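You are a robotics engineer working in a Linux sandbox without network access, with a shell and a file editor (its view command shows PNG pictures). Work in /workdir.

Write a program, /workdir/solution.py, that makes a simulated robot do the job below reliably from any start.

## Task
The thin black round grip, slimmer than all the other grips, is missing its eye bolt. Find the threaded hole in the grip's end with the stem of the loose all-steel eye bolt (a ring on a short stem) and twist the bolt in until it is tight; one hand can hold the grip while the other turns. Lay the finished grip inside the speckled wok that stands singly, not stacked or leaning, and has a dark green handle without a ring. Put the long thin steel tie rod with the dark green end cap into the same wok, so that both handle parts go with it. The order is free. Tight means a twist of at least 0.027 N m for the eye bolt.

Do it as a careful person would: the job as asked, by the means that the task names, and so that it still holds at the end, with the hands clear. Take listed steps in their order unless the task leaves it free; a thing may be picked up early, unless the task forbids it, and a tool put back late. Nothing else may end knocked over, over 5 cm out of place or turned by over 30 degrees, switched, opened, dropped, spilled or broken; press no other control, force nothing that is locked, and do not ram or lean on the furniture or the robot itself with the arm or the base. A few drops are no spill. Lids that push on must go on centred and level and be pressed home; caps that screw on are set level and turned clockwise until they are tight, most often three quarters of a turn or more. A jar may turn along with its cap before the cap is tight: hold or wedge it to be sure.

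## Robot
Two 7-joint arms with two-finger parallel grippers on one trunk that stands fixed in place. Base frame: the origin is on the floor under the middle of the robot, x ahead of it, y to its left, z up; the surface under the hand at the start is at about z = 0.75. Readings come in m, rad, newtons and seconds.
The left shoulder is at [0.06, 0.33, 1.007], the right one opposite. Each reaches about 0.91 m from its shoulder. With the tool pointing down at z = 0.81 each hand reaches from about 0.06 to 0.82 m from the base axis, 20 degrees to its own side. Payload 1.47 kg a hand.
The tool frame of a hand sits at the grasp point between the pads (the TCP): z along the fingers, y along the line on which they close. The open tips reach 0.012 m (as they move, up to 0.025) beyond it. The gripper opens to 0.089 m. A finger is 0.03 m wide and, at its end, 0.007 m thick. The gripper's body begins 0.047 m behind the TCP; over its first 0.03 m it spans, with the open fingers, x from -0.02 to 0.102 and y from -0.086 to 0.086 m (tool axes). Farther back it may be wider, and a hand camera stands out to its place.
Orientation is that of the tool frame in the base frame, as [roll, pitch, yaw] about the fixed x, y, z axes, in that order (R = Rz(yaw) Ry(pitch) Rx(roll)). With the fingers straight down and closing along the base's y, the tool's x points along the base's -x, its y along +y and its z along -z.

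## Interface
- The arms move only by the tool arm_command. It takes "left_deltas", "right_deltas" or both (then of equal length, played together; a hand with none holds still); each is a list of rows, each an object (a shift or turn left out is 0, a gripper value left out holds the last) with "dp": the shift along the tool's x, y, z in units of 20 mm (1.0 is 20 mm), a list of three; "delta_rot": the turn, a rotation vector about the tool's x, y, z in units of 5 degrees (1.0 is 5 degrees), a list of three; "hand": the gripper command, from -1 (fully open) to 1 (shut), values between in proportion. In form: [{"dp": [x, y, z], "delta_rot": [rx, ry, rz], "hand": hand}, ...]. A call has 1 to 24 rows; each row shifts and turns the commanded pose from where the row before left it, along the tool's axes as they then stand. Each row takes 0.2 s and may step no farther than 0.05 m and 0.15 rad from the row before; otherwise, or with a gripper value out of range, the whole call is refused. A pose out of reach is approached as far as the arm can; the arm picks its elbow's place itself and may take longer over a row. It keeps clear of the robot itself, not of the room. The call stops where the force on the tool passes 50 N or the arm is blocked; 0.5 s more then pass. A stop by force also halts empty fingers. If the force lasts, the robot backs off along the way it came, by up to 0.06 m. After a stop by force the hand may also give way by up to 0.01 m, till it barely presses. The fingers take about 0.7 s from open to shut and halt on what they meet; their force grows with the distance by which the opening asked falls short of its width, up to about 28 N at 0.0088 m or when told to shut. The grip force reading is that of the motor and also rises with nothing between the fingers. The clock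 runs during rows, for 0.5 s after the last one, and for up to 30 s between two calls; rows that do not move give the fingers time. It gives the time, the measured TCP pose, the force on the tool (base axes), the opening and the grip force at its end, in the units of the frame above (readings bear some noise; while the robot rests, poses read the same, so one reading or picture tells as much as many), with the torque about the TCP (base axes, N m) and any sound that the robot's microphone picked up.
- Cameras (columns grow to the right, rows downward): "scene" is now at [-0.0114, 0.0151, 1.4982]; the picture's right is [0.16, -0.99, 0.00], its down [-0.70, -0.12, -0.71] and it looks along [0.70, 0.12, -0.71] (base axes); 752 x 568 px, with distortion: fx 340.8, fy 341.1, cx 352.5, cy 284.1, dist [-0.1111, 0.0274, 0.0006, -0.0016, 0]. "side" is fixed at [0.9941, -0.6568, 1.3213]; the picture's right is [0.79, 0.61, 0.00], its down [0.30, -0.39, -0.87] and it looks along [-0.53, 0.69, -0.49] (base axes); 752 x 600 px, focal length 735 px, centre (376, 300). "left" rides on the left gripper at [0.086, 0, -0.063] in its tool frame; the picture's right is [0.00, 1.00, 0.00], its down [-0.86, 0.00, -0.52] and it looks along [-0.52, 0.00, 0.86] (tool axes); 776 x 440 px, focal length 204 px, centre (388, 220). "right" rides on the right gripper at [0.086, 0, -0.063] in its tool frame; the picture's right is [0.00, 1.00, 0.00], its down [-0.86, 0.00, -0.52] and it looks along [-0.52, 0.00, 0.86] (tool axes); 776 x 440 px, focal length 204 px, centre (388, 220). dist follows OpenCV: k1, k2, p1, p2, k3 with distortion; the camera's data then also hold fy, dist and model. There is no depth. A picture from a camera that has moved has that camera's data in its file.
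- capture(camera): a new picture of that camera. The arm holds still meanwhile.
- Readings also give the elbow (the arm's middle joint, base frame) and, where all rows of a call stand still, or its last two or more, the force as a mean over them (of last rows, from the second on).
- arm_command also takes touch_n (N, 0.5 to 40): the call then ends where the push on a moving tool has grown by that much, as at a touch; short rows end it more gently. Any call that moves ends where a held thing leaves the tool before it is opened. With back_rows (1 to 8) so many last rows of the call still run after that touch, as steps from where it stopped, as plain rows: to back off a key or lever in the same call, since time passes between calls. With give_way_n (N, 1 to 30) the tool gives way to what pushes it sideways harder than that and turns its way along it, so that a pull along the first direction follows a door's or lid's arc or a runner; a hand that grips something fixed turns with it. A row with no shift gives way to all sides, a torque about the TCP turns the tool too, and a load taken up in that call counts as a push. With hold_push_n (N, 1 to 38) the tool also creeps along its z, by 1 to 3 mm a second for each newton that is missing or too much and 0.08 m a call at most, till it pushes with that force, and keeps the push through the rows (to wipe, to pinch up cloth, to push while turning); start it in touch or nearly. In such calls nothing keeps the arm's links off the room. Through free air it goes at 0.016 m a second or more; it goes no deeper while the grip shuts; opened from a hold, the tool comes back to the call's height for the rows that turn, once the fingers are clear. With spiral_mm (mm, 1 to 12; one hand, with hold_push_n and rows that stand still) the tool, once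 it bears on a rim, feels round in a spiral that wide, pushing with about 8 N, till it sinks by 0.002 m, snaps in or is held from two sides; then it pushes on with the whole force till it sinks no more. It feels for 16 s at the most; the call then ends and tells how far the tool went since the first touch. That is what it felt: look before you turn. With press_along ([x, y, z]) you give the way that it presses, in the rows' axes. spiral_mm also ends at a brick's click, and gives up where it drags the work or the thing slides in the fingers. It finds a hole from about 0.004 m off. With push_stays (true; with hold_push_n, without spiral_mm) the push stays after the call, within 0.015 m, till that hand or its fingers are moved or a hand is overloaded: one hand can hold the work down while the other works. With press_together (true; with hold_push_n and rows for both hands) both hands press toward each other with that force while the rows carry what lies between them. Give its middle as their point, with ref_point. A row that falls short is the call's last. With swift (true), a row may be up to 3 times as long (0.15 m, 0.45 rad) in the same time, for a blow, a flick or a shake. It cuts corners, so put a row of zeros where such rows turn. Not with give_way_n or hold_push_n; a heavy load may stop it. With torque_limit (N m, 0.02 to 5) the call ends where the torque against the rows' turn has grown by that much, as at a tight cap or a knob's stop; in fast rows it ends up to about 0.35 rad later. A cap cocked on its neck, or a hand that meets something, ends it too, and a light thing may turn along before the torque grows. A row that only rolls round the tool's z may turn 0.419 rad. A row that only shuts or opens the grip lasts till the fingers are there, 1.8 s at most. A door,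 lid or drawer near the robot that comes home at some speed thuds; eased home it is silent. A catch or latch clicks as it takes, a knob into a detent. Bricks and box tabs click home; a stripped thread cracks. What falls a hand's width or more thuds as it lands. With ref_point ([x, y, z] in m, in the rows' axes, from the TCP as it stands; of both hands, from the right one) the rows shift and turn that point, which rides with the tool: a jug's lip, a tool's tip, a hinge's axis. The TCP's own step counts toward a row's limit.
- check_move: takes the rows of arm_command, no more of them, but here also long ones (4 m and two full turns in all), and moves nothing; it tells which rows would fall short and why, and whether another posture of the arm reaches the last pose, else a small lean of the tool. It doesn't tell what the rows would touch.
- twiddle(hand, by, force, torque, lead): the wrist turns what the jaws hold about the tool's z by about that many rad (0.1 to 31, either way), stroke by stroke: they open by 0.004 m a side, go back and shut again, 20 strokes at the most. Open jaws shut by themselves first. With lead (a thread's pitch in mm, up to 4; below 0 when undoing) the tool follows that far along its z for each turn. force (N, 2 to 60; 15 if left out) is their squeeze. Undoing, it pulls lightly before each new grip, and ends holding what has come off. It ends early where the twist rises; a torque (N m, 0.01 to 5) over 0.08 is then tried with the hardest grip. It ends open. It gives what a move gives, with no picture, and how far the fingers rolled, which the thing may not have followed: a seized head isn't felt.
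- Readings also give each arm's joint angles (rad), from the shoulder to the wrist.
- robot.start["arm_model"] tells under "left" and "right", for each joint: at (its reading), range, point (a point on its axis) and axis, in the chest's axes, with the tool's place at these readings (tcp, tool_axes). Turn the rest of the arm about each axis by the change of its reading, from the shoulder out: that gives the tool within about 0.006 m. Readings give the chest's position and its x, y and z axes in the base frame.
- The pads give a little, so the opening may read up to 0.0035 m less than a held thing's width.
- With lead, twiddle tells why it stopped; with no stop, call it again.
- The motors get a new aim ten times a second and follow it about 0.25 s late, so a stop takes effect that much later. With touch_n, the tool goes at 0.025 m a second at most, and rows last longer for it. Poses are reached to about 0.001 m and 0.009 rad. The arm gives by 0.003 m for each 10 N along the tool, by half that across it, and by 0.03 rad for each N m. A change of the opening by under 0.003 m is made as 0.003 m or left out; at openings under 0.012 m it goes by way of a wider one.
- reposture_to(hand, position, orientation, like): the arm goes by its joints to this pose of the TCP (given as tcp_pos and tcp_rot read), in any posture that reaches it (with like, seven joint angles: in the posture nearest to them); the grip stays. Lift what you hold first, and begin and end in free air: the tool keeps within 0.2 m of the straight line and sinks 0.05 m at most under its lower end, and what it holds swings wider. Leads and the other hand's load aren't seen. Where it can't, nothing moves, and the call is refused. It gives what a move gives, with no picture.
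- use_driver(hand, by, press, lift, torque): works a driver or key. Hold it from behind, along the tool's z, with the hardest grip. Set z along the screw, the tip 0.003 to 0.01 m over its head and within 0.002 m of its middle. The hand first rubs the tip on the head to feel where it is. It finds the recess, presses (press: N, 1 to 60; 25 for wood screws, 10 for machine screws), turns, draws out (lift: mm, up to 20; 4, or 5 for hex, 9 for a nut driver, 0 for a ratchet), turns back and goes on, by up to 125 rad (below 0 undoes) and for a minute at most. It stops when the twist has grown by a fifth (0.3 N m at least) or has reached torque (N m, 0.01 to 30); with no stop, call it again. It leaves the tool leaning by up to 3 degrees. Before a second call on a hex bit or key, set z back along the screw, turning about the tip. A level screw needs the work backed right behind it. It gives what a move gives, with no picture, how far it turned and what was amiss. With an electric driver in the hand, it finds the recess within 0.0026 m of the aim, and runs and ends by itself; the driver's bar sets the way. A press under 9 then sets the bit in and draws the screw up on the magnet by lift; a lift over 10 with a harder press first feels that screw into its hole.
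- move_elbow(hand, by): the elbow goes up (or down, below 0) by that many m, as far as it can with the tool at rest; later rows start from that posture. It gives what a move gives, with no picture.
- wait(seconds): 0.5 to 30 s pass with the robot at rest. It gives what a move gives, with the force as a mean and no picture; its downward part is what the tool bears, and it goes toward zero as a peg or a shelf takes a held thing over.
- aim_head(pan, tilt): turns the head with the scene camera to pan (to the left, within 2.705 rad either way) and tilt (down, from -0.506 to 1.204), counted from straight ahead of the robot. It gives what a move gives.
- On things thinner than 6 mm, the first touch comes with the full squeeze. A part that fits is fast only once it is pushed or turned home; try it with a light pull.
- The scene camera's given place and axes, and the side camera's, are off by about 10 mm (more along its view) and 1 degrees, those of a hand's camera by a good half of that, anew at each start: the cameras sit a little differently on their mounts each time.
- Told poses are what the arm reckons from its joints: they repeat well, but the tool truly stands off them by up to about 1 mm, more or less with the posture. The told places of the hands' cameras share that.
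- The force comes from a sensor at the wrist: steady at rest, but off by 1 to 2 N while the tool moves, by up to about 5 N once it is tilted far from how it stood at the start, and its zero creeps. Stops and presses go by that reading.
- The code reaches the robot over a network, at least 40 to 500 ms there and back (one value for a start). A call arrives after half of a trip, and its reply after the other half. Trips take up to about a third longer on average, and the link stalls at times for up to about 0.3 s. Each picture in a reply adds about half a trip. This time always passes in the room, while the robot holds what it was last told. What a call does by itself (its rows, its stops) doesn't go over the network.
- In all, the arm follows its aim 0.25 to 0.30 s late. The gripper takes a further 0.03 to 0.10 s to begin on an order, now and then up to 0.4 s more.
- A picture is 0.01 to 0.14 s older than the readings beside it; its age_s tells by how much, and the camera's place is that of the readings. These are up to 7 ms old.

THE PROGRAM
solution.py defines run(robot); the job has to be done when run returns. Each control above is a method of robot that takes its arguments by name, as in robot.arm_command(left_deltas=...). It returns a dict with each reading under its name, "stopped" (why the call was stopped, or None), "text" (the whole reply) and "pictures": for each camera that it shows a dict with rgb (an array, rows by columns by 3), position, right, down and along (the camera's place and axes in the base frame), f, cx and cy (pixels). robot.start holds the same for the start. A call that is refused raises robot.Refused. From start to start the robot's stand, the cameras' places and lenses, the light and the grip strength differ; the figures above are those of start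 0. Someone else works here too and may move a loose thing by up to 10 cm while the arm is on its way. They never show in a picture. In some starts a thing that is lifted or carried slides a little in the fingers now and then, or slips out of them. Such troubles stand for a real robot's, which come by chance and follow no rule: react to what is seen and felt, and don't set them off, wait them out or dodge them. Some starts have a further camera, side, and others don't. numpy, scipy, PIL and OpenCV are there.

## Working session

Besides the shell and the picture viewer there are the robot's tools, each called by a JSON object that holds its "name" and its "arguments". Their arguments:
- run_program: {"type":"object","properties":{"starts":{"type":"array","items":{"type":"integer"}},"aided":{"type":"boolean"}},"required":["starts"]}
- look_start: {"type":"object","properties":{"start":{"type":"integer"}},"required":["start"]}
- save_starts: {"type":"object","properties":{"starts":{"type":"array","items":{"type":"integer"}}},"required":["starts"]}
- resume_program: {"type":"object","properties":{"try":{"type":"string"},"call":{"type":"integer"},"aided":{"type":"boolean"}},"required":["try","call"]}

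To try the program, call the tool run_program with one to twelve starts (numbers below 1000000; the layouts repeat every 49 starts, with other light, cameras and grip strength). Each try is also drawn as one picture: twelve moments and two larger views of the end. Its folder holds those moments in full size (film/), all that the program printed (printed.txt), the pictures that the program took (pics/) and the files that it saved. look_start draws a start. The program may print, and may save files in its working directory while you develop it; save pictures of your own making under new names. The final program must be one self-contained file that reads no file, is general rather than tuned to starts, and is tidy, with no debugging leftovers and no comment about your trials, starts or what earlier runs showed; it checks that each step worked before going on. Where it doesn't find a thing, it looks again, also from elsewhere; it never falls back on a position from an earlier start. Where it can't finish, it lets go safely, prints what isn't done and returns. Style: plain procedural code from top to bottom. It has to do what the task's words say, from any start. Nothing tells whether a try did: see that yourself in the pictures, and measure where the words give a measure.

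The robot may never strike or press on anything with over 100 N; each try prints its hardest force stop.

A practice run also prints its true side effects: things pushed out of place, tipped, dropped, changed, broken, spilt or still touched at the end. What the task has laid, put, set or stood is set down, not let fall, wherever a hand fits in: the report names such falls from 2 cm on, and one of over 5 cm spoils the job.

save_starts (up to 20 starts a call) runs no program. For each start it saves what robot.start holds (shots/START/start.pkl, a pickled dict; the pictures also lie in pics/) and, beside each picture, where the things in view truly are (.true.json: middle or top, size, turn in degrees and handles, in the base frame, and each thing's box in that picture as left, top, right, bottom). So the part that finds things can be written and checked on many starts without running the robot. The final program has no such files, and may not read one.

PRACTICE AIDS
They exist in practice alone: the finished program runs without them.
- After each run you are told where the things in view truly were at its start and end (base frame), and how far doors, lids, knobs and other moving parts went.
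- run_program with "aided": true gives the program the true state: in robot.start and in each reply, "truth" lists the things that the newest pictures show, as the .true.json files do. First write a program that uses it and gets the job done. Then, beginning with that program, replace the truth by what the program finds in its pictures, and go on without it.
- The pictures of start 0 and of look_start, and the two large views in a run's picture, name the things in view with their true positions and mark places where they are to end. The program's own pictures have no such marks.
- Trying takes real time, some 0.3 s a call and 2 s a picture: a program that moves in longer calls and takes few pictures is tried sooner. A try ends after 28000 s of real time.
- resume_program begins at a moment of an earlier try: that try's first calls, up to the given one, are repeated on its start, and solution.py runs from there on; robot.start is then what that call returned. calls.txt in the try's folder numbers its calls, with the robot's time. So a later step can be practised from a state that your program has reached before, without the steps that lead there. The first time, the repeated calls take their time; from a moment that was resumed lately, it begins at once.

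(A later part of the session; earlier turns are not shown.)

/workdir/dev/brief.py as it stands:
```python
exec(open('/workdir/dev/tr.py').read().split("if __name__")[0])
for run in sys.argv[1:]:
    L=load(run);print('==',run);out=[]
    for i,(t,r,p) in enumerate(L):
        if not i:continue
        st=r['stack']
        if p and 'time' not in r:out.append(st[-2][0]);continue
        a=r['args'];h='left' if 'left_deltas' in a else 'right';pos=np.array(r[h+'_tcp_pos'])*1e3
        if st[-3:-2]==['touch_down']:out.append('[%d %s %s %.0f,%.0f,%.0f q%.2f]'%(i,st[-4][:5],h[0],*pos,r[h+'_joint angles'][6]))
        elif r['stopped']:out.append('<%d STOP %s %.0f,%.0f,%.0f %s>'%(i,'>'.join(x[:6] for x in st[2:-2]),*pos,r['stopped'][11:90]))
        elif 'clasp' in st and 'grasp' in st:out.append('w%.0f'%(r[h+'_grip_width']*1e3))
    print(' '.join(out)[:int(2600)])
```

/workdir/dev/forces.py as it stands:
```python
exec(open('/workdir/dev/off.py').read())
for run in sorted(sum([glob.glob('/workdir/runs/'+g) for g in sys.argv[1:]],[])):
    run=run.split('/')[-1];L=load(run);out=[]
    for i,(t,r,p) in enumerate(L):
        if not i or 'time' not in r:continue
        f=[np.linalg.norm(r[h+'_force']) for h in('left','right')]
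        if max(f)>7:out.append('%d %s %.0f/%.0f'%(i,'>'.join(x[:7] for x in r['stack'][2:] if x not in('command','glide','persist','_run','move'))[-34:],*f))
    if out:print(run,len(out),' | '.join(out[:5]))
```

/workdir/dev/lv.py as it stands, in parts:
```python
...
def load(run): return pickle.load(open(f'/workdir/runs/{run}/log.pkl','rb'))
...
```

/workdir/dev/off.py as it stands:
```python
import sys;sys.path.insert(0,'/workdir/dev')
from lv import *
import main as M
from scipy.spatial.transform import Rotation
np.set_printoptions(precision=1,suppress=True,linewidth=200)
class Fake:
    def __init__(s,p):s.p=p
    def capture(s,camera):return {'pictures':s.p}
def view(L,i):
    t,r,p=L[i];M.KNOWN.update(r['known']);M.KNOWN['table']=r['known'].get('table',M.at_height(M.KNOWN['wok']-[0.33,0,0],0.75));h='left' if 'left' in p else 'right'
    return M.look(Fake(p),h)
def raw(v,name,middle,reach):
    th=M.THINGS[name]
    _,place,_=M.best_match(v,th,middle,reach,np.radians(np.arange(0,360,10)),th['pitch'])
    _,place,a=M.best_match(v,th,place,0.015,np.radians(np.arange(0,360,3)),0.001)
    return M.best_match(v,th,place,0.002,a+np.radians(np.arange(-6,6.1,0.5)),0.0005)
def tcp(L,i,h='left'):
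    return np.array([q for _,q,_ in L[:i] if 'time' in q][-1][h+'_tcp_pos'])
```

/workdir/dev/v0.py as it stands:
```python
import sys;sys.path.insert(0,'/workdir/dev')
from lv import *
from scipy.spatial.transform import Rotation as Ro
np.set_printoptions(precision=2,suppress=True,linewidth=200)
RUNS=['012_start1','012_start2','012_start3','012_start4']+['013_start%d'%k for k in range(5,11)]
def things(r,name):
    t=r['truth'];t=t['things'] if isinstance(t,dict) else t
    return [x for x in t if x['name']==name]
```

{"name": "run_program", "arguments": {"starts": [42,43,44,45,46,47,48,49,50,51,52,53], "aided": true}}

```text
start 42: the program ran to its end; ended at 352 s after 182 calls; force stops 0; side effects: none; picture: runs/024_start42/film.png
truly, at the start (base frame, m): thin round grip middle [0.306, -0.105, 0.761], turned -90.0 degrees; wok top [0.687, 0.098, 0.753], turned -74.0 degrees; handle tie rod middle [0.392, 0.113, 0.764], turned -90.0 degrees; speckled wok middle [0.687, 0.098, 0.794], turned -74.0 degrees; tie rod end cap middle [0.365, 0.113, 0.764], slid to 0.0002 (shut 0.0, open 0.08); wok handle middle [0.622, 0.33, 0.811], turned -74.0 degrees; eye bolt middle [0.369, -0.01, 0.752], turned -90.0 degrees; screwdriver middle [0.692, 0.128, 0.773], turned 6.0 degrees; eye bolt middle [0.588, -0.238, 0.796], turned -90.0 degrees
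truly, at the end (base frame, m): thin round grip middle [0.646, 0.112, 0.768], turned -5.0 degrees; wok top [0.687, 0.098, 0.753], turned -74.0 degrees; handle tie rod middle [0.676, 0.091, 0.767], turned 0.0 degrees; speckled wok middle [0.687, 0.098, 0.794], turned -74.0 degrees; wok handle middle [0.623, 0.33, 0.811], turned -74.0 degrees; bare wok middle [0.67, -0.474, 0.849], turned 108.0 degrees; bare wok middle [0.67, -0.474, 0.842], turned 90.0 degrees; bare wok middle [0.67, -0.474, 0.834], turned 126.0 degrees; bare wok middle [0.67, -0.474, 0.827], turned 108.0 degrees; bare wok middle [0.67, -0.474, 0.82], turned 90.0 degrees; bare wok middle [0.67, -0.474, 0.813], turned 126.0 degrees; eye bolt middle [0.589, -0.288, 0.77], turned -90.0 degrees; bare wok middle [0.67, -0.474, 0.806], turned 108.0 degrees; bare wok middle [0.67, -0.474, 0.798], turned 90.0 degrees; bare wok middle [0.67, -0.474, 0.791], turned 126.0 degrees; eye bolt middle [0.588, -0.238, 0.796], turned -90.0 degrees
truly, parts that move: tie rod end cap slides from 0 (shut) to 80 (open) mm: 0.2 at the start, 0.2 to 1.9 on the way, 1.6 at the end
All done.

start 43: the program ran to its end; ended at 501 s after 261 calls; force stops 0; side effects: none; picture: runs/024_start43/film.png
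truly, at the start (base frame, m): thin round grip middle [0.356, -0.105, 0.761], turned -90.0 degrees; wok top [0.737, 0.098, 0.753], turned -74.0 degrees; handle tie rod middle [0.442, 0.113, 0.764], turned -90.0 degrees; speckled wok middle [0.737, 0.098, 0.794], turned -74.0 degrees; eye bolt middle [0.419, -0.01, 0.752], turned -90.0 degrees; tie rod end cap middle [0.415, 0.113, 0.764], slid to 0.0002 (shut 0.0, open 0.08); eye bolt middle [0.638, -0.238, 0.796], turned -90.0 degrees; eye bolt middle [0.651, -0.189, 0.77], turned -90.0 degrees
truly, at the end (base frame, m): thin round grip middle [0.685, 0.113, 0.773], turned 10.0 degrees; wok top [0.737, 0.098, 0.753], turned -74.0 degrees; handle tie rod middle [0.721, 0.101, 0.767], turned -2.0 degrees; speckled wok middle [0.737, 0.098, 0.794], turned -74.0 degrees; wok handle middle [0.673, 0.33, 0.811], turned -74.0 degrees; nut middle [0.711, 0.255, 0.815], turned 16.0 degrees; bare wok middle [0.72, -0.474, 0.849], turned 108.0 degrees; bare wok middle [0.72, -0.474, 0.842], turned 90.0 degrees; bare wok middle [0.72, -0.474, 0.834], turned 126.0 degrees; eye bolt middle [0.639, -0.288, 0.77], turned -90.0 degrees; bare wok middle [0.72, -0.474, 0.827], turned 108.0 degrees
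truly, parts that move: tie rod end cap slides from 0 (shut) to 80 (open) mm: 0.2 at the start, 0.1 to 0.2 on the way, 0.1 at the end
Setback: the thread did not catch
Setback: the right hand was stopped on its way
All done.

start 44: the program ran to its end; ended at 338 s after 180 calls; force stops 0; side effects: none; picture: runs/024_start44/film.png
truly, at the start (base frame, m): thin round grip middle [0.306, -0.105, 0.761], turned -90.0 degrees; wok top [0.687, 0.098, 0.753], turned -74.0 degrees; handle tie rod middle [0.392, 0.113, 0.764], turned -90.0 degrees; speckled wok middle [0.687, 0.098, 0.794], turned -74.0 degrees; eye bolt middle [0.369, -0.01, 0.752], turned -90.0 degrees; tie rod end cap middle [0.365, 0.113, 0.764], slid to 0.0002 (shut 0.0, open 0.08); wok handle middle [0.622, 0.33, 0.811], turned -74.0 degrees; eye bolt middle [0.588, -0.238, 0.796], turned -90.0 degrees; eye bolt middle [0.601, -0.189, 0.77], turned -90.0 degrees; eye bolt middle [0.607, -0.255, 0.77], turned -90.0 degrees; patterned rag middle [0.631, -0.072, 0.752], its own corners [[0.563, -0.086, 0.755], [0.57, -0.05, 0.753], [0.694, -0.059, 0.753], [0.688, -0.095, 0.755]], 41% lying open; eye bolt middle [0.589, -0.288, 0.77], turned -90.0 degrees; thick round grip middle [0.673, -0.238, 0.796], turned -90.0 degrees; wok handle middle [0.697, -0.18, 0.793], turned -175.0 degrees
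truly, at the end (base frame, m): thin round grip middle [0.634, 0.113, 0.773], turned -17.0 degrees; wok top [0.687, 0.098, 0.753], turned -74.0 degrees; handle tie rod middle [0.666, 0.1, 0.767], turned 4.0 degrees; speckled wok middle [0.687, 0.098, 0.794], turned -74.0 degrees; wok handle middle [0.623, 0.33, 0.811], turned -74.0 degrees; bare wok middle [0.67, -0.474, 0.849], turned 108.0 degrees; bare wok middle [0.67, -0.474, 0.842], turned 90.0 degrees; bare wok middle [0.67, -0.474, 0.834], turned 126.0 degrees; bare wok middle [0.67, -0.474, 0.827], turned 108.0 degrees; bare wok middle [0.67, -0.474, 0.82], turned 90.0 degrees; bare wok middle [0.67, -0.474, 0.813], turned 126.0 degrees; eye bolt middle [0.589, -0.288, 0.77], turned -90.0 degrees; bare wok middle [0.67, -0.474, 0.806], turned 108.0 degrees; bare wok middle [0.67, -0.474, 0.798], turned 90.0 degrees; bare wok middle [0.67, -0.474, 0.791], turned 126.0 degrees; eye bolt middle [0.588, -0.238, 0.796], turned -90.0 degrees
truly, parts that move: tie rod end cap slides from 0 (shut) to 80 (open) mm: 0.2 at the start, -0 to 0.2 on the way, -0 at the end
All done.

start 45: the program ran to its end; ended at 409 s after 172 calls; force stops 0; side effects: none; picture: runs/024_start45/film.png
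truly, at the start (base frame, m): thin round grip middle [0.356, -0.105, 0.761], turned -90.0 degrees; wok top [0.737, 0.098, 0.753], turned -75.0 degrees; handle tie rod middle [0.442, 0.113, 0.764], turned -90.0 degrees; speckled wok middle [0.737, 0.098, 0.794], turned -75.0 degrees; eye bolt middle [0.419, -0.01, 0.752], turned -90.0 degrees; eye bolt middle [0.638, -0.238, 0.796], turned -90.0 degrees; tie rod end cap middle [0.415, 0.113, 0.764], slid to 0.0002 (shut 0.0, open 0.08); eye bolt middle [0.651, -0.189, 0.77], turned -90.0 degrees; eye bolt middle [0.657, -0.255, 0.77], turned -90.0 degrees; eye bolt middle [0.639, -0.288, 0.77], turned -90.0 degrees; wok handle middle [0.673, 0.329, 0.811], turned -74.0 degrees; thick round grip middle [0.723, -0.238, 0.796], turned -90.0 degrees; patterned rag middle [0.681, -0.072, 0.752], its own corners [[0.613, -0.086, 0.755], [0.62, -0.05, 0.753], [0.744, -0.059, 0.753], [0.738, -0.095, 0.755]], 41% lying open; wok handle middle [0.747, -0.18, 0.793], turned -175.0 degrees; eyeless round grip middle [0.72, -0.222, 0.77], turned -90.0 degrees; thick round grip middle [0.737, -0.189, 0.77], turned -90.0 degrees
truly, at the end (base frame, m): thin round grip middle [0.701, 0.111, 0.767], turned 4.0 degrees; wok top [0.737, 0.098, 0.753], turned -75.0 degrees; handle tie rod middle [0.726, 0.094, 0.767], turned -4.0 degrees; speckled wok middle [0.737, 0.098, 0.794], turned -75.0 degrees; wok handle middle [0.673, 0.33, 0.811], turned -74.0 degrees; bare wok middle [0.72, -0.474, 0.849], turned 108.0 degrees; bare wok middle [0.72, -0.474, 0.842], turned 90.0 degrees; bare wok middle [0.72, -0.474, 0.834], turned 126.0 degrees; eye bolt middle [0.639, -0.288, 0.77], turned -90.0 degrees; bare wok middle [0.72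, -0.474, 0.827], turned 108.0 degrees
truly, parts that move: tie rod end cap slides from 0 (shut) to 80 (open) mm: 0.2 at the start, -0 to 0.2 on the way, 0 at the end
All done.

start 46: the program ran to its end; ended at 368 s after 178 calls; force stops 0; side effects: none; picture: runs/024_start46/film.png
truly, at the start (base frame, m): thin round grip middle [0.356, -0.105, 0.761], turned -90.0 degrees; wok top [0.737, 0.098, 0.753], turned -75.0 degrees; handle tie rod middle [0.442, 0.113, 0.764], turned -90.0 degrees; speckled wok middle [0.737, 0.098, 0.794], turned -75.0 degrees; tie rod end cap middle [0.415, 0.113, 0.764], slid to 0.0002 (shut 0.0, open 0.08); eye bolt middle [0.419, -0.01, 0.752], turned -90.0 degrees; eye bolt middle [0.638, -0.238, 0.796], turned -90.0 degrees; eye bolt middle [0.651, -0.189, 0.77], turned -90.0 degrees; eye bolt middle [0.639, -0.288, 0.77], turned -90.0 degrees
truly, at the end (base frame, m): thin round grip middle [0.7, 0.112, 0.767], turned -6.0 degrees; wok top [0.737, 0.098, 0.753], turned -75.0 degrees; handle tie rod middle [0.725, 0.094, 0.767], turned 0.0 degrees; speckled wok middle [0.737, 0.098, 0.794], turned -75.0 degrees; wok handle middle [0.673, 0.33, 0.811], turned -74.0 degrees; bare wok middle [0.72, -0.474, 0.849], turned 108.0 degrees; bare wok middle [0.72, -0.474, 0.842], turned 90.0 degrees; bare wok middle [0.72, -0.474, 0.834], turned 126.0 degrees; eye bolt middle [0.639, -0.288, 0.77], turned -90.0 degrees; bare wok middle [0.72, -0.474, 0.827], turned 108.0 degrees
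truly, parts that move: tie rod end cap slides from 0 (shut) to 80 (open) mm: 0.2 at the start, 0.1 to 0.2 on the way, 0.1 at the end
All done.

start 47: the program ran to its end; ended at 694 s after 355 calls; force stops 0; side effects: none; picture: runs/024_start47/film.png
truly, at the start (base frame, m): thin round grip middle [0.356, -0.105, 0.761], turned -90.0 degrees; wok top [0.737, 0.098, 0.753], turned -75.0 degrees; handle tie rod middle [0.442, 0.113, 0.764], turned -90.0 degrees; speckled wok middle [0.737, 0.098, 0.794], turned -75.0 degrees; tie rod end cap middle [0.415, 0.113, 0.764], slid to 0.0002 (shut 0.0, open 0.08); eye bolt middle [0.419, -0.01, 0.752], turned -90.0 degrees
truly, at the end (base frame, m): thin round grip middle [0.7, 0.113, 0.768], turned 171.0 degrees; wok top [0.737, 0.098, 0.753], turned -75.0 degrees; handle tie rod middle [0.724, 0.097, 0.767], turned 0.0 degrees; speckled wok middle [0.737, 0.098, 0.794], turned -75.0 degrees; wok handle middle [0.673, 0.33, 0.811], turned -74.0 degrees; nut middle [0.711, 0.255, 0.815], turned 16.0 degrees; bare wok middle [0.72, -0.474, 0.849], turned 108.0 degrees; bare wok middle [0.72, -0.474, 0.842], turned 90.0 degrees; bare wok middle [0.72, -0.474, 0.834], turned 126.0 degrees; eye bolt middle [0.639, -0.288, 0.77], turned -90.0 degrees; bare wok middle [0.72, -0.474, 0.827], turned 108.0 degrees
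truly, parts that move: tie rod end cap slides from 0 (shut) to 80 (open) mm: 0.2 at the start, 0 to 0.2 on the way, 0 at the end
Setback: the left hand was stopped on its way
Setback: the left hand was stopped on its way
Setback: the right hand was stopped on its way
Setback: the left hand was stopped on its way
Setback: the left hand was stopped on its way
Setback: the right hand was stopped on its way
Setback: the left hand was stopped on its way
All done.

start 48: the program ran to its end; ended at 348 s after 171 calls; force stops 0; side effects: none; picture: runs/024_start48/film.png
truly, at the start (base frame, m): thin round grip middle [0.356, -0.105, 0.761], turned -90.0 degrees; wok top [0.737, 0.098, 0.753], turned -74.0 degrees; handle tie rod middle [0.442, 0.113, 0.764], turned -90.0 degrees; speckled wok middle [0.737, 0.098, 0.794], turned -74.0 degrees; tie rod end cap middle [0.415, 0.113, 0.764], slid to 0.0002 (shut 0.0, open 0.08); eye bolt middle [0.419, -0.01, 0.752], turned -90.0 degrees; eye bolt middle [0.638, -0.238, 0.796], turned -90.0 degrees
truly, at the end (base frame, m): thin round grip middle [0.698, 0.112, 0.768], turned 4.0 degrees; wok top [0.737, 0.098, 0.753], turned -75.0 degrees; handle tie rod middle [0.723, 0.097, 0.767], turned -14.0 degrees; speckled wok middle [0.737, 0.098, 0.794], turned -75.0 degrees; wok handle middle [0.673, 0.33, 0.811], turned -74.0 degrees; screw middle [0.698, 0.238, 0.807], turned 15.0 degrees; bare wok middle [0.72, -0.474, 0.849], turned 108.0 degrees; bare wok middle [0.72, -0.474, 0.842], turned 90.0 degrees; bare wok middle [0.72, -0.474, 0.834], turned 126.0 degrees; eye bolt middle [0.639, -0.288, 0.77], turned -90.0 degrees; bare wok middle [0.72, -0.474, 0.827], turned 108.0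 degrees
truly, parts that move: tie rod end cap slides from 0 (shut) to 80 (open) mm: 0.2 at the start, 0 to 0.2 on the way, 0 at the end
All done.

start 49: the program ran to its end; ended at 626 s after 344 calls; force stops 0; side effects: none; picture: runs/024_start49/film.png
truly, at the start (base frame, m): thin round grip middle [0.356, -0.155, 0.761], turned -90.0 degrees; wok top [0.737, 0.048, 0.753], turned -75.0 degrees; handle tie rod middle [0.442, 0.063, 0.764], turned -90.0 degrees; speckled wok middle [0.737, 0.048, 0.794], turned -75.0 degrees; eye bolt middle [0.419, -0.06, 0.752], turned -90.0 degrees; tie rod end cap middle [0.415, 0.063, 0.764], slid to 0.0002 (shut 0.0, open 0.08); eye bolt middle [0.638, -0.288, 0.796], turned -90.0 degrees; eye bolt middle [0.651, -0.239, 0.77], turned -90.0 degrees
truly, at the end (base frame, m): thin round grip middle [0.7, 0.063, 0.768], turned 1.0 degrees; wok top [0.737, 0.048, 0.753], turned -75.0 degrees; handle tie rod middle [0.726, 0.041, 0.767], turned 1.0 degrees; speckled wok middle [0.737, 0.048, 0.794], turned -75.0 degrees; wok handle middle [0.673, 0.28, 0.811], turned -74.0 degrees; eye bolt middle [0.639, -0.338, 0.77], turned -90.0 degrees; eye bolt middle [0.638, -0.288, 0.796], turned -90.0 degrees; bare wok middle [0.72, -0.524, 0.849], turned 108.0 degrees; bare wok middle [0.72, -0.524, 0.842], turned 90.0 degrees; bare wok middle [0.72, -0.524, 0.834], turned 126.0 degrees; bare wok middle [0.72, -0.524, 0.827], turned 108.0 degrees
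truly, parts that move: tie rod end cap slides from 0 (shut) to 80 (open) mm: 0.2 at the start, 0.2 to 3.6 on the way, 3 at the end
Setback: the right hand was stopped on its way
Setback: the right hand was stopped on its way
Setback: the left hand has no good hold
All done.

start 50: the program ran to its end; ended at 379 s after 174 calls; force stops 0; side effects: none; picture: runs/024_start50/film.png
truly, at the start (base frame, m): thin round grip middle [0.306, -0.155, 0.761], turned -90.0 degrees; wok top [0.687, 0.048, 0.753], turned -74.0 degrees; handle tie rod middle [0.392, 0.063, 0.764], turned -90.0 degrees; speckled wok middle [0.687, 0.048, 0.794], turned -74.0 degrees; tie rod end cap middle [0.365, 0.063, 0.764], slid to 0.0002 (shut 0.0, open 0.08); eye bolt middle [0.369, -0.06, 0.752], turned -90.0 degrees; wok handle middle [0.622, 0.28, 0.811], turned -74.0 degrees; eye bolt middle [0.588, -0.288, 0.796], turned -90.0 degrees
truly, at the end (base frame, m): thin round grip middle [0.65, 0.064, 0.768], turned -1.0 degrees; wok top [0.687, 0.048, 0.753], turned -74.0 degrees; handle tie rod middle [0.673, 0.046, 0.767], turned -130.0 degrees; speckled wok middle [0.687, 0.048, 0.794], turned -74.0 degrees; wok handle middle [0.623, 0.28, 0.811], turned -74.0 degrees; screw middle [0.648, 0.188, 0.807], turned 16.0 degrees; eye bolt middle [0.589, -0.338, 0.77], turned -90.0 degrees; bare wok middle [0.67, -0.524, 0.849], turned 108.0 degrees; eye bolt middle [0.588, -0.288, 0.796], turned -90.0 degrees; bare wok middle [0.67, -0.524, 0.842], turned 90.0 degrees; bare wok middle [0.67, -0.524, 0.834], turned 126.0 degrees; bare wok middle [0.67, -0.524, 0.827], turned 108.0 degrees; bare wok middle [0.67, -0.524, 0.82], turned 90.0 degrees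; bare wok middle [0.67, -0.524, 0.813], turned 126.0 degrees; bare wok middle [0.67, -0.524, 0.806], turned 108.0 degrees; eye bolt middle [0.607, -0.305, 0.77], turned -90.0 degrees
truly, parts that move: tie rod end cap slides from 0 (shut) to 80 (open) mm: 0.2 at the start, 0.1 to 0.2 on the way, 0.1 at the end
All done.

start 51: the program ran to its end; ended at 349 s after 174 calls; force stops 0; side effects: none; picture: runs/024_start51/film.png
truly, at the start (base frame, m): thin round grip middle [0.356, -0.055, 0.761], turned -90.0 degrees; wok top [0.737, 0.148, 0.753], turned -75.0 degrees; handle tie rod middle [0.442, 0.163, 0.764], turned -90.0 degrees; speckled wok middle [0.737, 0.148, 0.794], turned -75.0 degrees; tie rod end cap middle [0.415, 0.163, 0.764], slid to 0.0002 (shut 0.0, open 0.08); eye bolt middle [0.419, 0.04, 0.752], turned -90.0 degrees; wok handle middle [0.673, 0.379, 0.811], turned -74.0 degrees; eye bolt middle [0.638, -0.188, 0.796], turned -90.0 degrees; eye bolt middle [0.651, -0.139, 0.77], turned -90.0 degrees
truly, at the end (base frame, m): thin round grip middle [0.699, 0.162, 0.768], turned 2.0 degrees; wok top [0.737, 0.148, 0.753], turned -75.0 degrees; handle tie rod middle [0.723, 0.147, 0.767], turned -4.0 degrees; speckled wok middle [0.737, 0.148, 0.794], turned -75.0 degrees; wok handle middle [0.673, 0.38, 0.811], turned -74.0 degrees; bare wok middle [0.72, -0.424, 0.849], turned 108.0 degrees; bare wok middle [0.72, -0.424, 0.842], turned 90.0 degrees; bare wok middle [0.72, -0.424, 0.834], turned 126.0 degrees; eye bolt middle [0.7, 0.078, 0.765], turned 2.0 degrees; bare wok middle [0.72, -0.424, 0.827], turned 108.0 degrees
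truly, parts that move: tie rod end cap slides from 0 (shut) to 80 (open) mm: 0.2 at the start, -0 to 0.2 on the way, 0.1 at the end
All done.

start 52: the program ran to its end; ended at 348 s after 171 calls; force stops 0; side effects: none; picture: runs/024_start52/film.png
truly, at the start (base frame, m): thin round grip middle [0.406, -0.105, 0.761], turned -90.0 degrees; wok top [0.787, 0.098, 0.753], turned -75.0 degrees; handle tie rod middle [0.492, 0.113, 0.764], turned -90.0 degrees; speckled wok middle [0.787, 0.098, 0.794], turned -75.0 degrees; eye bolt middle [0.469, -0.01, 0.752], turned -90.0 degrees; tie rod end cap middle [0.465, 0.113, 0.764], slid to 0.0002 (shut 0.0, open 0.08); eye bolt middle [0.688, -0.238, 0.796], turned -90.0 degrees; wok handle middle [0.723, 0.329, 0.811], turned -74.0 degrees
truly, at the end (base frame, m): thin round grip middle [0.747, 0.115, 0.768], turned -2.0 degrees; wok top [0.787, 0.098, 0.753], turned -75.0 degrees; handle tie rod middle [0.774, 0.099, 0.767], turned 3.0 degrees; speckled wok middle [0.787, 0.098, 0.794], turned -75.0 degrees; wok handle middle [0.723, 0.33, 0.811], turned -74.0 degrees; nut middle [0.761, 0.255, 0.815], turned 16.0 degrees
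truly, parts that move: tie rod end cap slides from 0 (shut) to 80 (open) mm: 0.2 at the start, 0 to 0.2 on the way, -0 at the end
All done.

start 53: the program ran to its end; ended at 332 s after 173 calls; force stops 0; side effects: none; picture: runs/024_start53/film.png
truly, at the start (base frame, m): thin round grip middle [0.306, -0.105, 0.761], turned -90.0 degrees; wok top [0.687, 0.098, 0.753], turned -75.0 degrees; handle tie rod middle [0.392, 0.113, 0.764], turned -90.0 degrees; speckled wok middle [0.687, 0.098, 0.794], turned -75.0 degrees; eye bolt middle [0.588, -0.238, 0.796], turned -90.0 degrees; eye bolt middle [0.601, -0.189, 0.77], turned -90.0 degrees; eye bolt middle [0.607, -0.255, 0.77], turned -90.0 degrees; eye bolt middle [0.589, -0.288, 0.77], turned -90.0 degrees; eye bolt middle [0.369, -0.01, 0.752], turned -90.0 degrees; thick round grip middle [0.673, -0.238, 0.796], turned -90.0 degrees; wok handle middle [0.697, -0.18, 0.793], turned -175.0 degrees; eyeless round grip middle [0.67, -0.222, 0.77], turned -90.0 degrees; patterned rag middle [0.631, -0.072, 0.752], its own corners [[0.563, -0.086, 0.755], [0.57, -0.05, 0.753], [0.694, -0.059, 0.753], [0.688, -0.095, 0.755]], 41% lying open; wok handle middle [0.684, -0.292, 0.798], turned 3.0 degrees; thick round grip middle [0.687, -0.189, 0.77], turned -90.0 degrees; steel tray middle [0.675, -0.238, 0.772], turned -90.0 degrees
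truly, at the end (base frame, m): thin round grip middle [0.648, 0.11, 0.768], turned 6.0 degrees; wok top [0.687, 0.098, 0.753], turned -75.0 degrees; handle tie rod middle [0.674, 0.098, 0.767], turned -1.0 degrees; speckled wok middle [0.687, 0.098, 0.794], turned -75.0 degrees; nut middle [0.629, 0.245, 0.815], turned 16.0 degrees; wok handle middle [0.623, 0.33, 0.811], turned -74.0 degrees; bare wok middle [0.67, -0.474, 0.849], turned 108.0 degrees; bare wok middle [0.67, -0.474, 0.842], turned 90.0 degrees; bare wok middle [0.67, -0.474, 0.834], turned 126.0 degrees; bare wok middle [0.67, -0.474, 0.827], turned 108.0 degrees; bare wok middle [0.67, -0.474, 0.82], turned 90.0 degrees; bare wok middle [0.67, -0.474, 0.813], turned 126.0 degrees; eye bolt middle [0.589, -0.288, 0.77], turned -90.0 degrees; bare wok middle [0.67, -0.474, 0.806], turned 108.0 degrees; bare wok middle [0.67, -0.474, 0.798], turned 90.0 degrees; bare wok middle [0.67, -0.474, 0.791], turned 126.0 degrees
truly, parts that move: tie rod end cap slides from 0 (shut) to 80 (open) mm: 0.2 at the start, -0 to 0.2 on the way, -0 at the end
All done.
```

```bash
cd /workdir; cat > dev/ver.py <<'E'
exec(open('/workdir/dev/tr.py').read().split("if __name__")[0])
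import glob
for run in sorted(sum([glob.glob('/workdir/runs/'+g) for g in sys.argv[1:]],[])):
    run=run.split('/')[-1];L=load(run);out=run
    sn=[i for i,(t,r,p) in enumerate(L) if i and 'snug_up' in r['stack']]
    if sn:
        r=L[sn[-1]][1];out+=' snugs %d Tz %.2f'%(len(sn),r['right_ft_torque'][2])
        if 'truth' in r:
            g=things(r,'thin round grip')
            if g:
                g=np.array(g[0]['centre']);out+=' sep %.1f'%min([np.linalg.norm(np.array(b['centre'])-g)*1e3 for b in things(r,'eye bolt')]+[999])
    out+=' strokes %d'%sum(1 for t,r,p in L[1:] if 'torque_limit' in r.get('args',{}))
    out+=' spirals %d'%sum(1 for t,r,p in L[1:] if 'spiral_mm' in r.get('args',{}))
    for i,(t,r,p) in enumerate(L):
        if i and r['stack'][-3:-1]==['lay_in_wok','jaws'] and 'truth' in r:
            n='thin round grip' if 'put_grip' in r['stack'] else 'tie rod end cap'
            a,b=things(L[i-1][1],n),things(L[i+1][1],n)
            if a and b:out+=' | %s tcp z %.0f drop %.0f dx %.0f'%(n[-4:],r['left_tcp_pos'][2]*1e3,(a[0]['centre'][2]-b[0]['centre'][2])*1e3,(b[0]['centre'][0]-a[0]['centre'][0])*1e3)
    print(out)
E
python3 dev/ver.py '024_*' '022_*'; python3 dev/forces.py '024_*' | cut -c1-200; python3 dev/slips.py '024_*' | cut -c1-200
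```

```text
022_start19 snugs 1 Tz 0.43 sep 84.0 strokes 11 spirals 1 |  cap tcp z 781 drop 1 dx 0 | grip tcp z 796 drop 12 dx 28
022_start25 snugs 1 Tz 0.33 sep 84.0 strokes 11 spirals 1 |  cap tcp z 780 drop 0 dx 1 | grip tcp z 796 drop 14 dx 31
022_start32 snugs 3 Tz 0.20 sep 84.0 strokes 11 spirals 1 |  cap tcp z 782 drop 1 dx 0 | grip tcp z 800 drop 15 dx 21
022_start33 snugs 2 Tz 0.27 sep 84.0 strokes 11 spirals 1 |  cap tcp z 781 drop 2 dx -1 | grip tcp z 793 drop 12 dx 23
022_start34 strokes 0 spirals 0 |  cap tcp z 780 drop 0 dx 0
022_start35 snugs 1 Tz 0.29 sep 84.0 strokes 11 spirals 1 |  cap tcp z 778 drop 0 dx 0 | grip tcp z 798 drop 8 dx 8
022_start36 snugs 2 Tz 0.37 sep 85.0 strokes 11 spirals 1 |  cap tcp z 780 drop 0 dx 0 | grip tcp z 796 drop 12 dx 27
022_start37 snugs 1 Tz 0.39 sep 84.0 strokes 11 spirals 1 |  cap tcp z 782 drop 1 dx 3 | grip tcp z 798 drop 12 dx 24
022_start38 snugs 3 Tz 0.31 sep 84.0 strokes 11 spirals 3 |  cap tcp z 781 drop 0 dx 0 | grip tcp z 802 drop 7 dx 6
022_start39 snugs 1 Tz 0.34 sep 84.0 strokes 11 spirals 1 |  cap tcp z 780 drop 1 dx 0 | grip tcp z 796 drop 13 dx 26
022_start40 snugs 1 Tz 0.29 sep 85.0 strokes 11 spirals 1 |  cap tcp z 780 drop 0 dx 0 | grip tcp z 795 drop 14 dx 29
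022_start41 snugs 2 Tz 0.26 sep 85.0 strokes 11 spirals 1 |  cap tcp z 780 drop 0 dx -1 | grip tcp z 797 drop 15 dx 26
024_start42 snugs 1 Tz 0.22 sep 84.0 strokes 11 spirals 1 |  cap tcp z 782 drop 1 dx 0 | grip tcp z 797 drop 13 dx 20
024_start43 snugs 1 Tz 0.35 sep 85.0 strokes 11 spirals 3 |  cap tcp z 781 drop 0 dx 0 | grip tcp z 802 drop 9 dx 12
024_start44 snugs 1 Tz 0.27 sep 85.0 strokes 11 spirals 1 |  cap tcp z 780 drop 0 dx 0 | grip tcp z 799 drop 9 dx 10
024_start45 snugs 2 Tz 0.32 sep 84.0 strokes 11 spirals 1 |  cap tcp z 780 drop 0 dx 0 | grip tcp z 795 drop 13 dx 28
024_start46 snugs 1 Tz 0.31 sep 85.0 strokes 11 spirals 1 |  cap tcp z 781 drop 0 dx 0 | grip tcp z 797 drop 14 dx 23
024_start47 snugs 1 Tz 0.15 sep 85.0 strokes 11 spirals 1 |  cap tcp z 780 drop 0 dx 0 | grip tcp z 799 drop 14 dx 24
024_start48 snugs 1 Tz 0.40 sep 85.0 strokes 11 spirals 1 |  cap tcp z 780 drop 0 dx 0 | grip tcp z 802 drop 18 dx 23
024_start49 snugs 2 Tz 0.21 sep 85.0 strokes 12 spirals 1 |  cap tcp z 784 drop 3 dx 1 | grip tcp z 799 drop 12 dx 19
024_start50 snugs 1 Tz 0.32 sep 85.0 strokes 11 spirals 1 |  cap tcp z 780 drop 0 dx -1 | grip tcp z 802 drop 17 dx 25
024_start51 snugs 3 Tz 0.20 sep 85.0 strokes 11 spirals 1 |  cap tcp z 780 drop 0 dx 0 | grip tcp z 799 drop 15 dx 28
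024_start52 snugs 1 Tz 0.24 sep 85.0 strokes 11 spirals 1 |  cap tcp z 782 drop 2 dx 4 | grip tcp z 796 drop 12 dx 20
024_start53 snugs 1 Tz 0.36 sep 84.0 strokes 11 spirals 1 |  cap tcp z 779 drop 0 dx 1 | grip tcp z 796 drop 12 dx 24
024_start42 8 94 fit_bol>start_t 8/9 | 95 fit_bol>start_t>turn_ri 7/8 | 96 fit_bol>start_t>shift 7/8 | 97 fit_bol>start_t>shift 6/7 | 98 fit_bol>start_t>shift 6/7
024_start43 2 174 fit_bol>start_t 6/7 | 186 fit_bol>screw_i>turn_ri 9/9
024_start46 2 91 fit_bol>start_t 10/6 | 92 fit_bol>start_t>turn_ri 7/5
024_start47 1 268 fit_bol>start_t 9/7
024_start49 1 250 fit_bol>start_t 7/7
024_start50 3 87 fit_bol>start_t 8/7 | 88 fit_bol>start_t>turn_ri 8/7 | 99 fit_bol>screw_i>turn_ri 8/8
024_start51 3 84 fit_bol>start_t 8/8 | 85 fit_bol>start_t>turn_ri 7/8 | 90 fit_bol>start_t>shift 6/7
024_start52 2 84 fit_bol>start_t 8/7 | 96 fit_bol>screw_i>turn_ri 8/8
024_start53 8 86 fit_bol>start_t 8/8 | 87 fit_bol>start_t>turn_ri 8/7 | 88 fit_bol>start_t>shift 7/7 | 89 fit_bol>start_t>shift 7/7 | 90 fit_bol>start_t>shift 7/7
024_start43 110 recover>make_ro>travel r w4 wok 736 102 from 411 -136 950 at 406 -190 902 stoppe /12 ->  bolt(432 -166 752 y-89.0)
024_start47 44 fit_bol>hand_ov>hold_le l w29 wok 736 98 from 416 -20 875 at 416 -20 875 stoppe /15 ->  bolt(406 -68 752 y-167.0) grip(356 -105 761 y-90.0)
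024_start47 99 fit_bol>hold_le>travel l w22 wok 736 98 from 380 -62 856 at 396 -42 864 stoppe /12 ->  grip(424 -35 761 y-24.0)
024_start47 117 fit_bol>bring_r>travel r w4 wok 736 98 from 413 -94 1009 at 413 -35 990 stoppe /2 ->  bolt(319 -148 752 y97.0) grip(421 177 772 y-71.0)
024_start47 141 fit_bol>hand_ov>hold_le>travel l w29 wok 736 98 from 366 -84 844 at 395 -48 862 stoppe /12 ->  bolt(385 -61 752 y-21.0) grip(422 178 761 y-90.0)
024_start47 157 fit_bol>hand_ov>hold_le>travel l w29 wok 736 98 from 386 -58 814 at 395 -47 831 stoppe /9 ->  bolt(386 -60 752 y-36.0) grip(422 178 761 y-90.0)
024_start47 193 fit_bol>pick>search>make_ro>travel r w4 wok 736 98 from 414 -35 952 at 395 -220 861 stoppe /6 ->  bolt(396 -246 752 y-147.0)
024_start47 209 fit_bol>hand_ov>hold_le l w29 wok 736 98 from 415 -20 875 at 418 -20 875 stoppe /15 ->  bolt(406 -64 752 y-26.0) grip(422 178 761 y-90.0)
024_start49 63 fit_bol>pick>search>make_ro>travel r w5 wok 738 48 from 412 -34 951 at 395 -205 867 stoppe /6 ->  bolt(355 -129 752 y-115.0) grip(356 -155 761 y-90.0)
024_start49 160 fit_bol>bring_r>travel r w0 wok 738 48 from 411 -96 1012 at 411 -93 1010 stoppe /2 ->  bolt(412 -97 752 y-9.0) grip(419 127 771 y-90.0)
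```

```bash
cd /workdir; python3 dev/brief.py 024_start43 024_start49 | sed 's/; the commanded pose[^>]*>/>/g' | cut -c1-1700; python3 dev/tr.py 024_start43 78 88 | cut -c1-210 | sed 's/run>persist>fit_bolt>//'
```

```text
== 024_start43
g g f s a a [18 grasp l 419,113,774 q-2.73] w28 l [27 lay_i l 705,77,781 q-1.34] s a a [39 grasp l 426,-10,775 q-2.52] w29 [48 hand_ r 419,-42,915 q-2.29] s a a [74 grasp l 329,-105,774 q-2.16] w22 [87 start r 419,-35,961 q-2.28] <88 STOP persis>fit_bo 421,-33,954 row 2 (right hand): it sank and bears again, or is held from two sides; the com> [99 start r 419,-34,959 q-2.28] <100 STOP persis>fit_bo 420,-32,952 row 2 (right hand): it sank and bears again, or is held from two sides; the com> <110 STOP persis>recove>make_r>travel>move 406,-190,902 row 7 (right hand): the held thing left the tool> [114 set_d l 398,180,793 q-2.72] [115 set_d l 398,180,786 q-2.73] s a a [129 grasp l 427,-165,774 q0.80] w29 [138 hand_ r 419,-42,914 q-2.30] s a a [163 grasp l 399,178,774 q-2.71] w22 [173 start r 418,-35,959 q-2.27] <246 STOP persis>fit_bo>screw_ 418,-36,952 row 23 (right hand): the torque grew by the amount asked> l [257 lay_i l 673,85,801 q-1.11]
== 024_start49
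g g f s a a [18 grasp l 418,63,773 q-2.71] w28 l [27 lay_i l 710,22,784 q-1.28] s a a [41 grasp l 424,-61,774 q-2.51] w29 [49 hand_ r 411,-42,915 q-2.29] <63 STOP persis>fit_bo>pick>search>make_r>travel>move 395,-205,867 row 6 (right hand): the held thing left the tool> s a a [76 grasp l 360,-130,796 q-2.71] s a [85 grasp l 346,-125,826 q-1.83] [86 grasp l 346,-125,794 q-1.85] s a a [97 grasp l 325,-156,778 q-2.20] w22 [102 set_d l 389,-36,787 q-2.44] [103 set_d l 389,-36,781 q-2.44] s a a [115 grasp l 359,-131,774 q-2.70] w29 [125 hand_ r 411,-42,915 q-2.28] s a a [153 grasp l 390,-36,774 q-2.44] w22 <160 STOP persis>fit_bo>bring_>travel>move 411,-93,1010 row 1 (right hand): the held thing left the tool> [165 set_d l 389,128,787 q-2.63] [166 set_d l 390,127,777 q-2.67] s a a [181 grasp l 414,-94,774 q-1.00] w29 [189 set_d l 407,19,790 q-2.16] [190 set_d l 407,19,778 q-2.16] s a a [203 grasp l 430,21,774 q-2.20] w29 [211 hand_ r 411,-42,914 q-2.27] s a a a a [240 grasp l 452,112,774 q-2.76] w22 [249 start r 412,-36,955 q-2.27] <328 STOP persis>fit_bo>screw_ 411,-36,952 row 3 (right hand): the torque grew by the amount asked> l [340 lay_i l 682,30,798 q-1.14]
 78 126.3 hold_leve>travel>move l 421.6 -19.5 874.6 F[ 0.2 -0.1 -0.6] Tz0.01 w22.0 q-2.40 grip/l -25.4 -0.6 36.6 y-87.0 t71 bolt/r 0.7 -0.3 20.4 y-21.0 t1  
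 79 129.9 hold_leve>move l 421.8 -19.5 874.7 F[0.4 0.1 0.1] Tz0.03 w22.0 q-2.77 grip/l -25.8 1.2 38.2 y-2.0 t21 bolt/r 0.7 -0.2 20.4 y-21.0 t1  
 80 132.0 bring_rig>travel>move r 419.1 -94.8 1009.2 F[ 0.8  0.2 -0.2] Tz0.00 w4.4 q-2.37 grip/l -25.7 1.3 38.3 y-2.0 t21 bolt/r 1.3 0.7 20.2 y-10.0 t1  
 81 133.0 bring_rig>travel>move r 419.9 -34.4 990.6 F[0.6 0.  0.3] Tz0.01 w4.4 q-2.28 grip/l -25.6 1.1 38.3 y-2.0 t21 bolt/r 1.0 0.1 19.6 y-10.0 t1  
 82 133.8 bring_rig>travel>move r 418.3 -34.3 990.0 F[0.6 0.3 0.1] Tz0.01 w4.4 q-2.27 grip/l -25.6 1.1 38.3 y-2.0 t21 bolt/r 0.3 0.3 20.0 y-10.0 t1  
 83 134.6 bring_rig>travel>move r 419.9 -34.0 989.1 F[0.3 0.1 0.2] Tz0.00 w4.4 q-2.29 grip/l -25.6 1.1 38.4 y-2.0 t21 bolt/r 0.8 -0.3 20.1 y-10.0 t1  
 84 135.4 start_thr>travel>move r 418.7 -35.2 990.2 F[0.1 0.1 0.1] Tz0.00 w4.4 q-2.27 grip/l -25.6 1.0 38.4 y-2.0 t21 bolt/r 0.8 0.1 20.2 y-10.0 t1  
 85 136.2 start_thr>travel>move r 419.8 -34.1 989.1 F[ 0.3  0.5 -0.1] Tz0.01 w4.4 q-2.28 grip/l -25.6 1.2 38.4 y-2.0 t21 bolt/r 0.8 0.0 20.1 y-10.0 t1  
 86 137.0 start_thr>travel>move r 420.0 -35.5 990.1 F[0.1 0.3 0. ] Tz0.01 w4.4 q-2.28 grip/l -25.6 1.1 38.4 y-2.0 t21 bolt/r 1.1 0.2 20.1 y-10.0 t1  
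 87 141.1 start_thr>touch_dow r 419.4 -35.0 961.3 F[0.5 0.3 0.4] Tz0.01 w4.4 q-2.28 grip/l -26.2 1.0 38.4 y-2.0 t21 bolt/r 0.4 -0.2 20.3 y-10.0 t1 row 17 (right hand): the force on the tool
 88 144.4 start_thr r 420.7 -32.7 953.7 F[0.7 0.5 1.8] Tz0.01 w4.4 q-2.28 bolt/l 60.8 0.4 12.8 y-10.0 t1 grip/l -26.2 0.9 38.2 y-2.0 t20 bolt/r 0.9 0.3 19.7 y-10.0 t1 row 2 (right hand): it
```

```bash
cd /workdir; sed -n 1,50p dev/main.py; echo ...; sed -n '/^def travel/,/^def make_room/p;/^def marks/,/^def locate_wok/p;/^def search/,/^def grasp/p' dev/main.py; awk 'length>125' dev/main.py | wc -l; wc -l dev/main.py
```

```text
"""Screws the loose eye bolt into the thin grip and lays the tie rod and the grip into the single speckled wok.

The left hand looks, picks and carries. It passes the eye bolt to the right hand, stem down, and holds the grip upright
while the right hand feels for the hole and turns the bolt in. Lengths are in metres, those of drawings in millimetres.
"""
import cv2
import numpy as np
from scipy.spatial.transform import Rotation

TABLE = 0.75
WOK_RADIUS, WOK_RIM = 0.157, TABLE + 0.088
UP = np.array([0.0, 0.0, 1.0])
FULL_OPENING = 0.089
REACH = 0.675
FINGERTIP = np.array([0.0135, 0.049, 0.012])
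WOOD, STEEL, BLACK, GREEN = (155, 143, 118), (205, 205, 205), (50, 50, 54), (45, 85, 85)

# Each thing is drawn from above, along the axis from its ring or blunt end to its thin end. On that axis the hand
# looks from "look" and grasps at "hold", and "middle" is half way along it. "tint" mixes the colours so that its body
# comes out dark, "least" is the score of a sure match and "rough" holds what differs when it is only to be moved.
THINGS = {
    'tie rod': dict(frame=(-48, 100, 22), rings=[-29], bars=[(-15, 19, 14, GREEN), (19, 99, 1.8, STEEL)],
                    height=0.014, tint=(1, 0, 0), weights=(1, 3), pitch=0.002, least=0.7,
                    look=0.06, hold=0.002, middle=0.027, berth=0.02,
                    opening=0.048, clearance=0.004, width=0.028, slack=0.003,
                    rough=dict(opening=0.042, clearance=0.002, lean=0.3)),
    'eye bolt': dict(frame=(-22, 34, 22), rings=[0], bars=[(13, 28, 1.8, STEEL)],
                     height=0.003, tint=(1, 0, 0), weights=(0, 1), pitch=0.0015, least=0.58,
                     look=0.02, hold=0.009, middle=0.006, berth=-0.03,
                     opening=0.041, clearance=0.0, width=0.029, slack=0.003,
                     rough=dict(opening=0.055, clearance=0.001, width=0.036, slack=0.01, lean=0)),
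    'grip': dict(frame=(-82, 86, 20), rings=[], bars=[(-74, 60, 11, BLACK), (60, 77, 6.5, BLACK)],
                 height=0.011, tint=(-1.5, 3.3, -1.5), weights=(1, 0), pitch=0.003, least=0.75,
                 look=0.03, hold=-0.031, middle=-0.016, berth=0.08,
                 opening=0.043, clearance=0.003, width=0.022, slack=0.003,
                 rough=dict(opening=0.036, clearance=0.001, hold=-0.045, lean=0.3)),
}

# The left hand works level, with its x up; the right hand points down and closes along the left hand's z.
LEVEL_YAW = np.radians(-100)
TURNING_YAW = LEVEL_YAW - np.pi / 2
RING_IN_LEFT = np.array([0.009, 0.0, 0.0225])
AXIS_DEPTH, HOVER_HEIGHT, TURNING_HEIGHT = 0.0155, 0.115, 0.077
WIRE = 0.0046
TIGHT = 0.12
FAINT = 0.82

NOW = {}
KNOWN = {'threaded': False, 'chances': 0}
HELD = {}
...
def travel(robot, hand, target, yaw=None, within=0.01):
    """Goes to the target pointing down. It turns the short way round unless that would pass the wrist's stop."""
    side, bearing = SIDE[hand], from_shoulder(hand, target)[1]
    if yaw is None:
        yaw = np.pi + side * max(0, side * bearing + 0.4)
    if pose(hand)[1][2, 2] > -0.7:
        move(robot, hand, pose(hand)[0], pointing_down(yaw))
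    position, present = pose(hand)
    start = np.arctan2(present[1, 1], present[0, 1]) + np.pi / 2
    wrist, turn = side * NOW[hand + '_joint angles'][6], wrap(yaw - start)
    wrist += wrap(start - bearing - wrist) + turn
    if abs(wrist) > np.pi + 0.15:
        turn -= 2 * np.pi * np.sign(wrist)
    legs = int(abs(turn) / 2.5) + 1
    for leg in range(1, legs):
        move(robot, hand, position + (target - position) * leg / legs, pointing_down(start + turn * leg / legs))
    move(robot, hand, target, pointing_down(yaw), within=within)


def raise_elbow(robot, hand):
    """Long swings let the elbow sag sideways, which shows as a twist of the forearm."""
    if abs(NOW[hand + '_joint angles'][4]) > 0.45:
        NOW.update(robot.move_elbow(hand=hand, by=0.2))


def park(robot, hand):
    travel(robot, hand, np.array([0.32, 0.48 * SIDE[hand], TABLE + 0.27]))


def make_room(robot, y):
def marks(image, thing, pitch):
    """What a thing is known by: bodies darker than both their sides, and the thin bright lines of steel."""
    light = np.log(cv2.GaussianBlur(image, (0, 0), max(0.4, 0.0007 / pitch)) + 10)
    bodies = cv2.morphologyEx(light @ np.float32(thing['tint']), cv2.MORPH_BLACKHAT, np.ones((2 * round(0.019 / pitch) + 1, 1)))
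    width = 2 * round(0.004 / pitch) + 1
    lines = cv2.morphologyEx(light[..., 2], cv2.MORPH_TOPHAT, cv2.getStructuringElement(cv2.MORPH_ELLIPSE, (width, width)))
    return np.dstack([np.minimum(bodies, 0.7) * thing['weights'][0], np.minimum(lines, 0.2) * thing['weights'][1]])


def best_match(view, thing, middle, reach, angles, pitch):
    """The score, place and heading that fit the thing best on the free table before the wok."""
    template = marks(drawing(thing, pitch), thing, pitch)
    back, _, side = np.array(thing['frame']) / 1000
    steps = pitch * np.arange(-round(reach / pitch), round(reach / pitch) + 1)
    size = (len(steps) + template.shape[1] - 1, len(steps) + template.shape[0] - 1)
    middle = at_height(middle, TABLE + thing['height'])
    best = (-1, middle, 0)
    for angle in angles:
        along, across = heading(angle), heading(angle + np.pi / 2)
        corner = middle + along * (steps[0] + back) + across * (steps[0] - side)
        flat = flat_view(view, corner, along * pitch, across * pitch, size)
        scores = cv2.matchTemplate(marks(flat, thing, pitch), template, cv2.TM_CCOEFF_NORMED)
        x, y = (middle[axis] - KNOWN['table'][axis] + steps * along[axis] + steps[:, None] * across[axis] for axis in (0, 1))
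        scores[(x < -0.135) | (x > 0.215) | (y > 0.29)] = -1
        _, score, _, (column, row) = cv2.minMaxLoc(scores)
        if score > best[0]:
            best = (score, middle + steps[column] * along + steps[row] * across, angle)
    return best


def locate(view, name, middle, reach):
    thing = THINGS[name]
    _, place, _ = best_match(view, thing, middle, reach, np.radians(np.arange(0, 360, 10)), thing['pitch'])
    _, place, angle = best_match(view, thing, place, 0.015, np.radians(np.arange(0, 360, 3)), 0.001)
    return best_match(view, thing, place, 0.002, angle + np.radians(np.arange(-6, 6.1, 0.5)), 0.0005)


def locate_wok(view, middle, reach, least):
def search(robot, name, first=0):
    lookouts = [(0.39, 0.0, 0.28), (0.36, -0.22, 0.24), (0.36, 0.18, 0.2), (0.46, -0.08, 0.2), (0.3, -0.08, 0.2)]
    matches = []
    for lookout in lookouts[first:] + lookouts[:first]:
        make_room(robot, lookout[1])
        travel(robot, 'left', np.array(lookout) + TABLE * UP)
        raise_elbow(robot, 'left')
        matches.append(locate(look(robot), name, lookout, 0.45))
        if matches[-1][0] > THINGS[name]['least']:
            break
    score, place, angle = max(matches, key=lambda match: match[0])
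    if score < THINGS[name]['least'] * FAINT:
        raise Hidden('the %s is not to be seen on the table' % name)
    return place, angle


# ------------------------------------------------------------------------------------------------ picking and laying

def toward_wok(place):
    ahead, aside, _ = KNOWN['wok'] - place
    return np.clip(np.arctan2(aside, ahead), -0.7, 0.7)


def cramped(place):
    return place[0] > KNOWN['table'][0] + 0.1


def anyhow(name, place, angle, wanted):
    """The place and heading to go by if it does not matter which way round the thing sits in the fingers."""
    thing = THINGS[name]
    if name == 'eye bolt':
        return place + heading(angle) * thing['middle'] - heading(wanted) * thing['hold'], wanted
    return place, angle if np.cos(angle - wanted) > 0 else angle + np.pi


def approach(robot, hand, name, place, angle, rough):
    """Brings the hand just over the thing, looking anew at each stop, and gives its place and heading."""
    thing = THINGS[name]
    close = False
    if rough:
        place, angle = anyhow(name, place, angle, toward_wok(place))
    for _ in range(8):
        offset, height = (thing['hold'], 0.06) if close else (thing['look'], 0.13)
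        target = at_height(place + heading(angle) * offset, TABLE + height)
        if hand == 'left':
            make_room(robot, target[1])
        travel(robot, hand, target, angle + np.pi)
        view = look(robot, hand)
        score, *found = max((locate(view, name, place, reach) for reach in (0.01, 0.12)), key=lambda match: match[0])
        if rough:
            found = anyhow(name, *found, angle)
        steady = np.linalg.norm(found[0] - place) < (0.007 if close else 0.02) and abs(wrap(found[1] - angle)) < 0.2
        if score > thing['least'] * (FAINT if steady else 1):
            if steady and (close or rough):
                return found
            (place, angle), close = found, steady
        elif close:
            close = False
        else:
            break
    raise Hidden('the %s is not where it was seen' % name)


def grasp(robot, hand, name, found, rough=False):
4
694 dev/main.py
```

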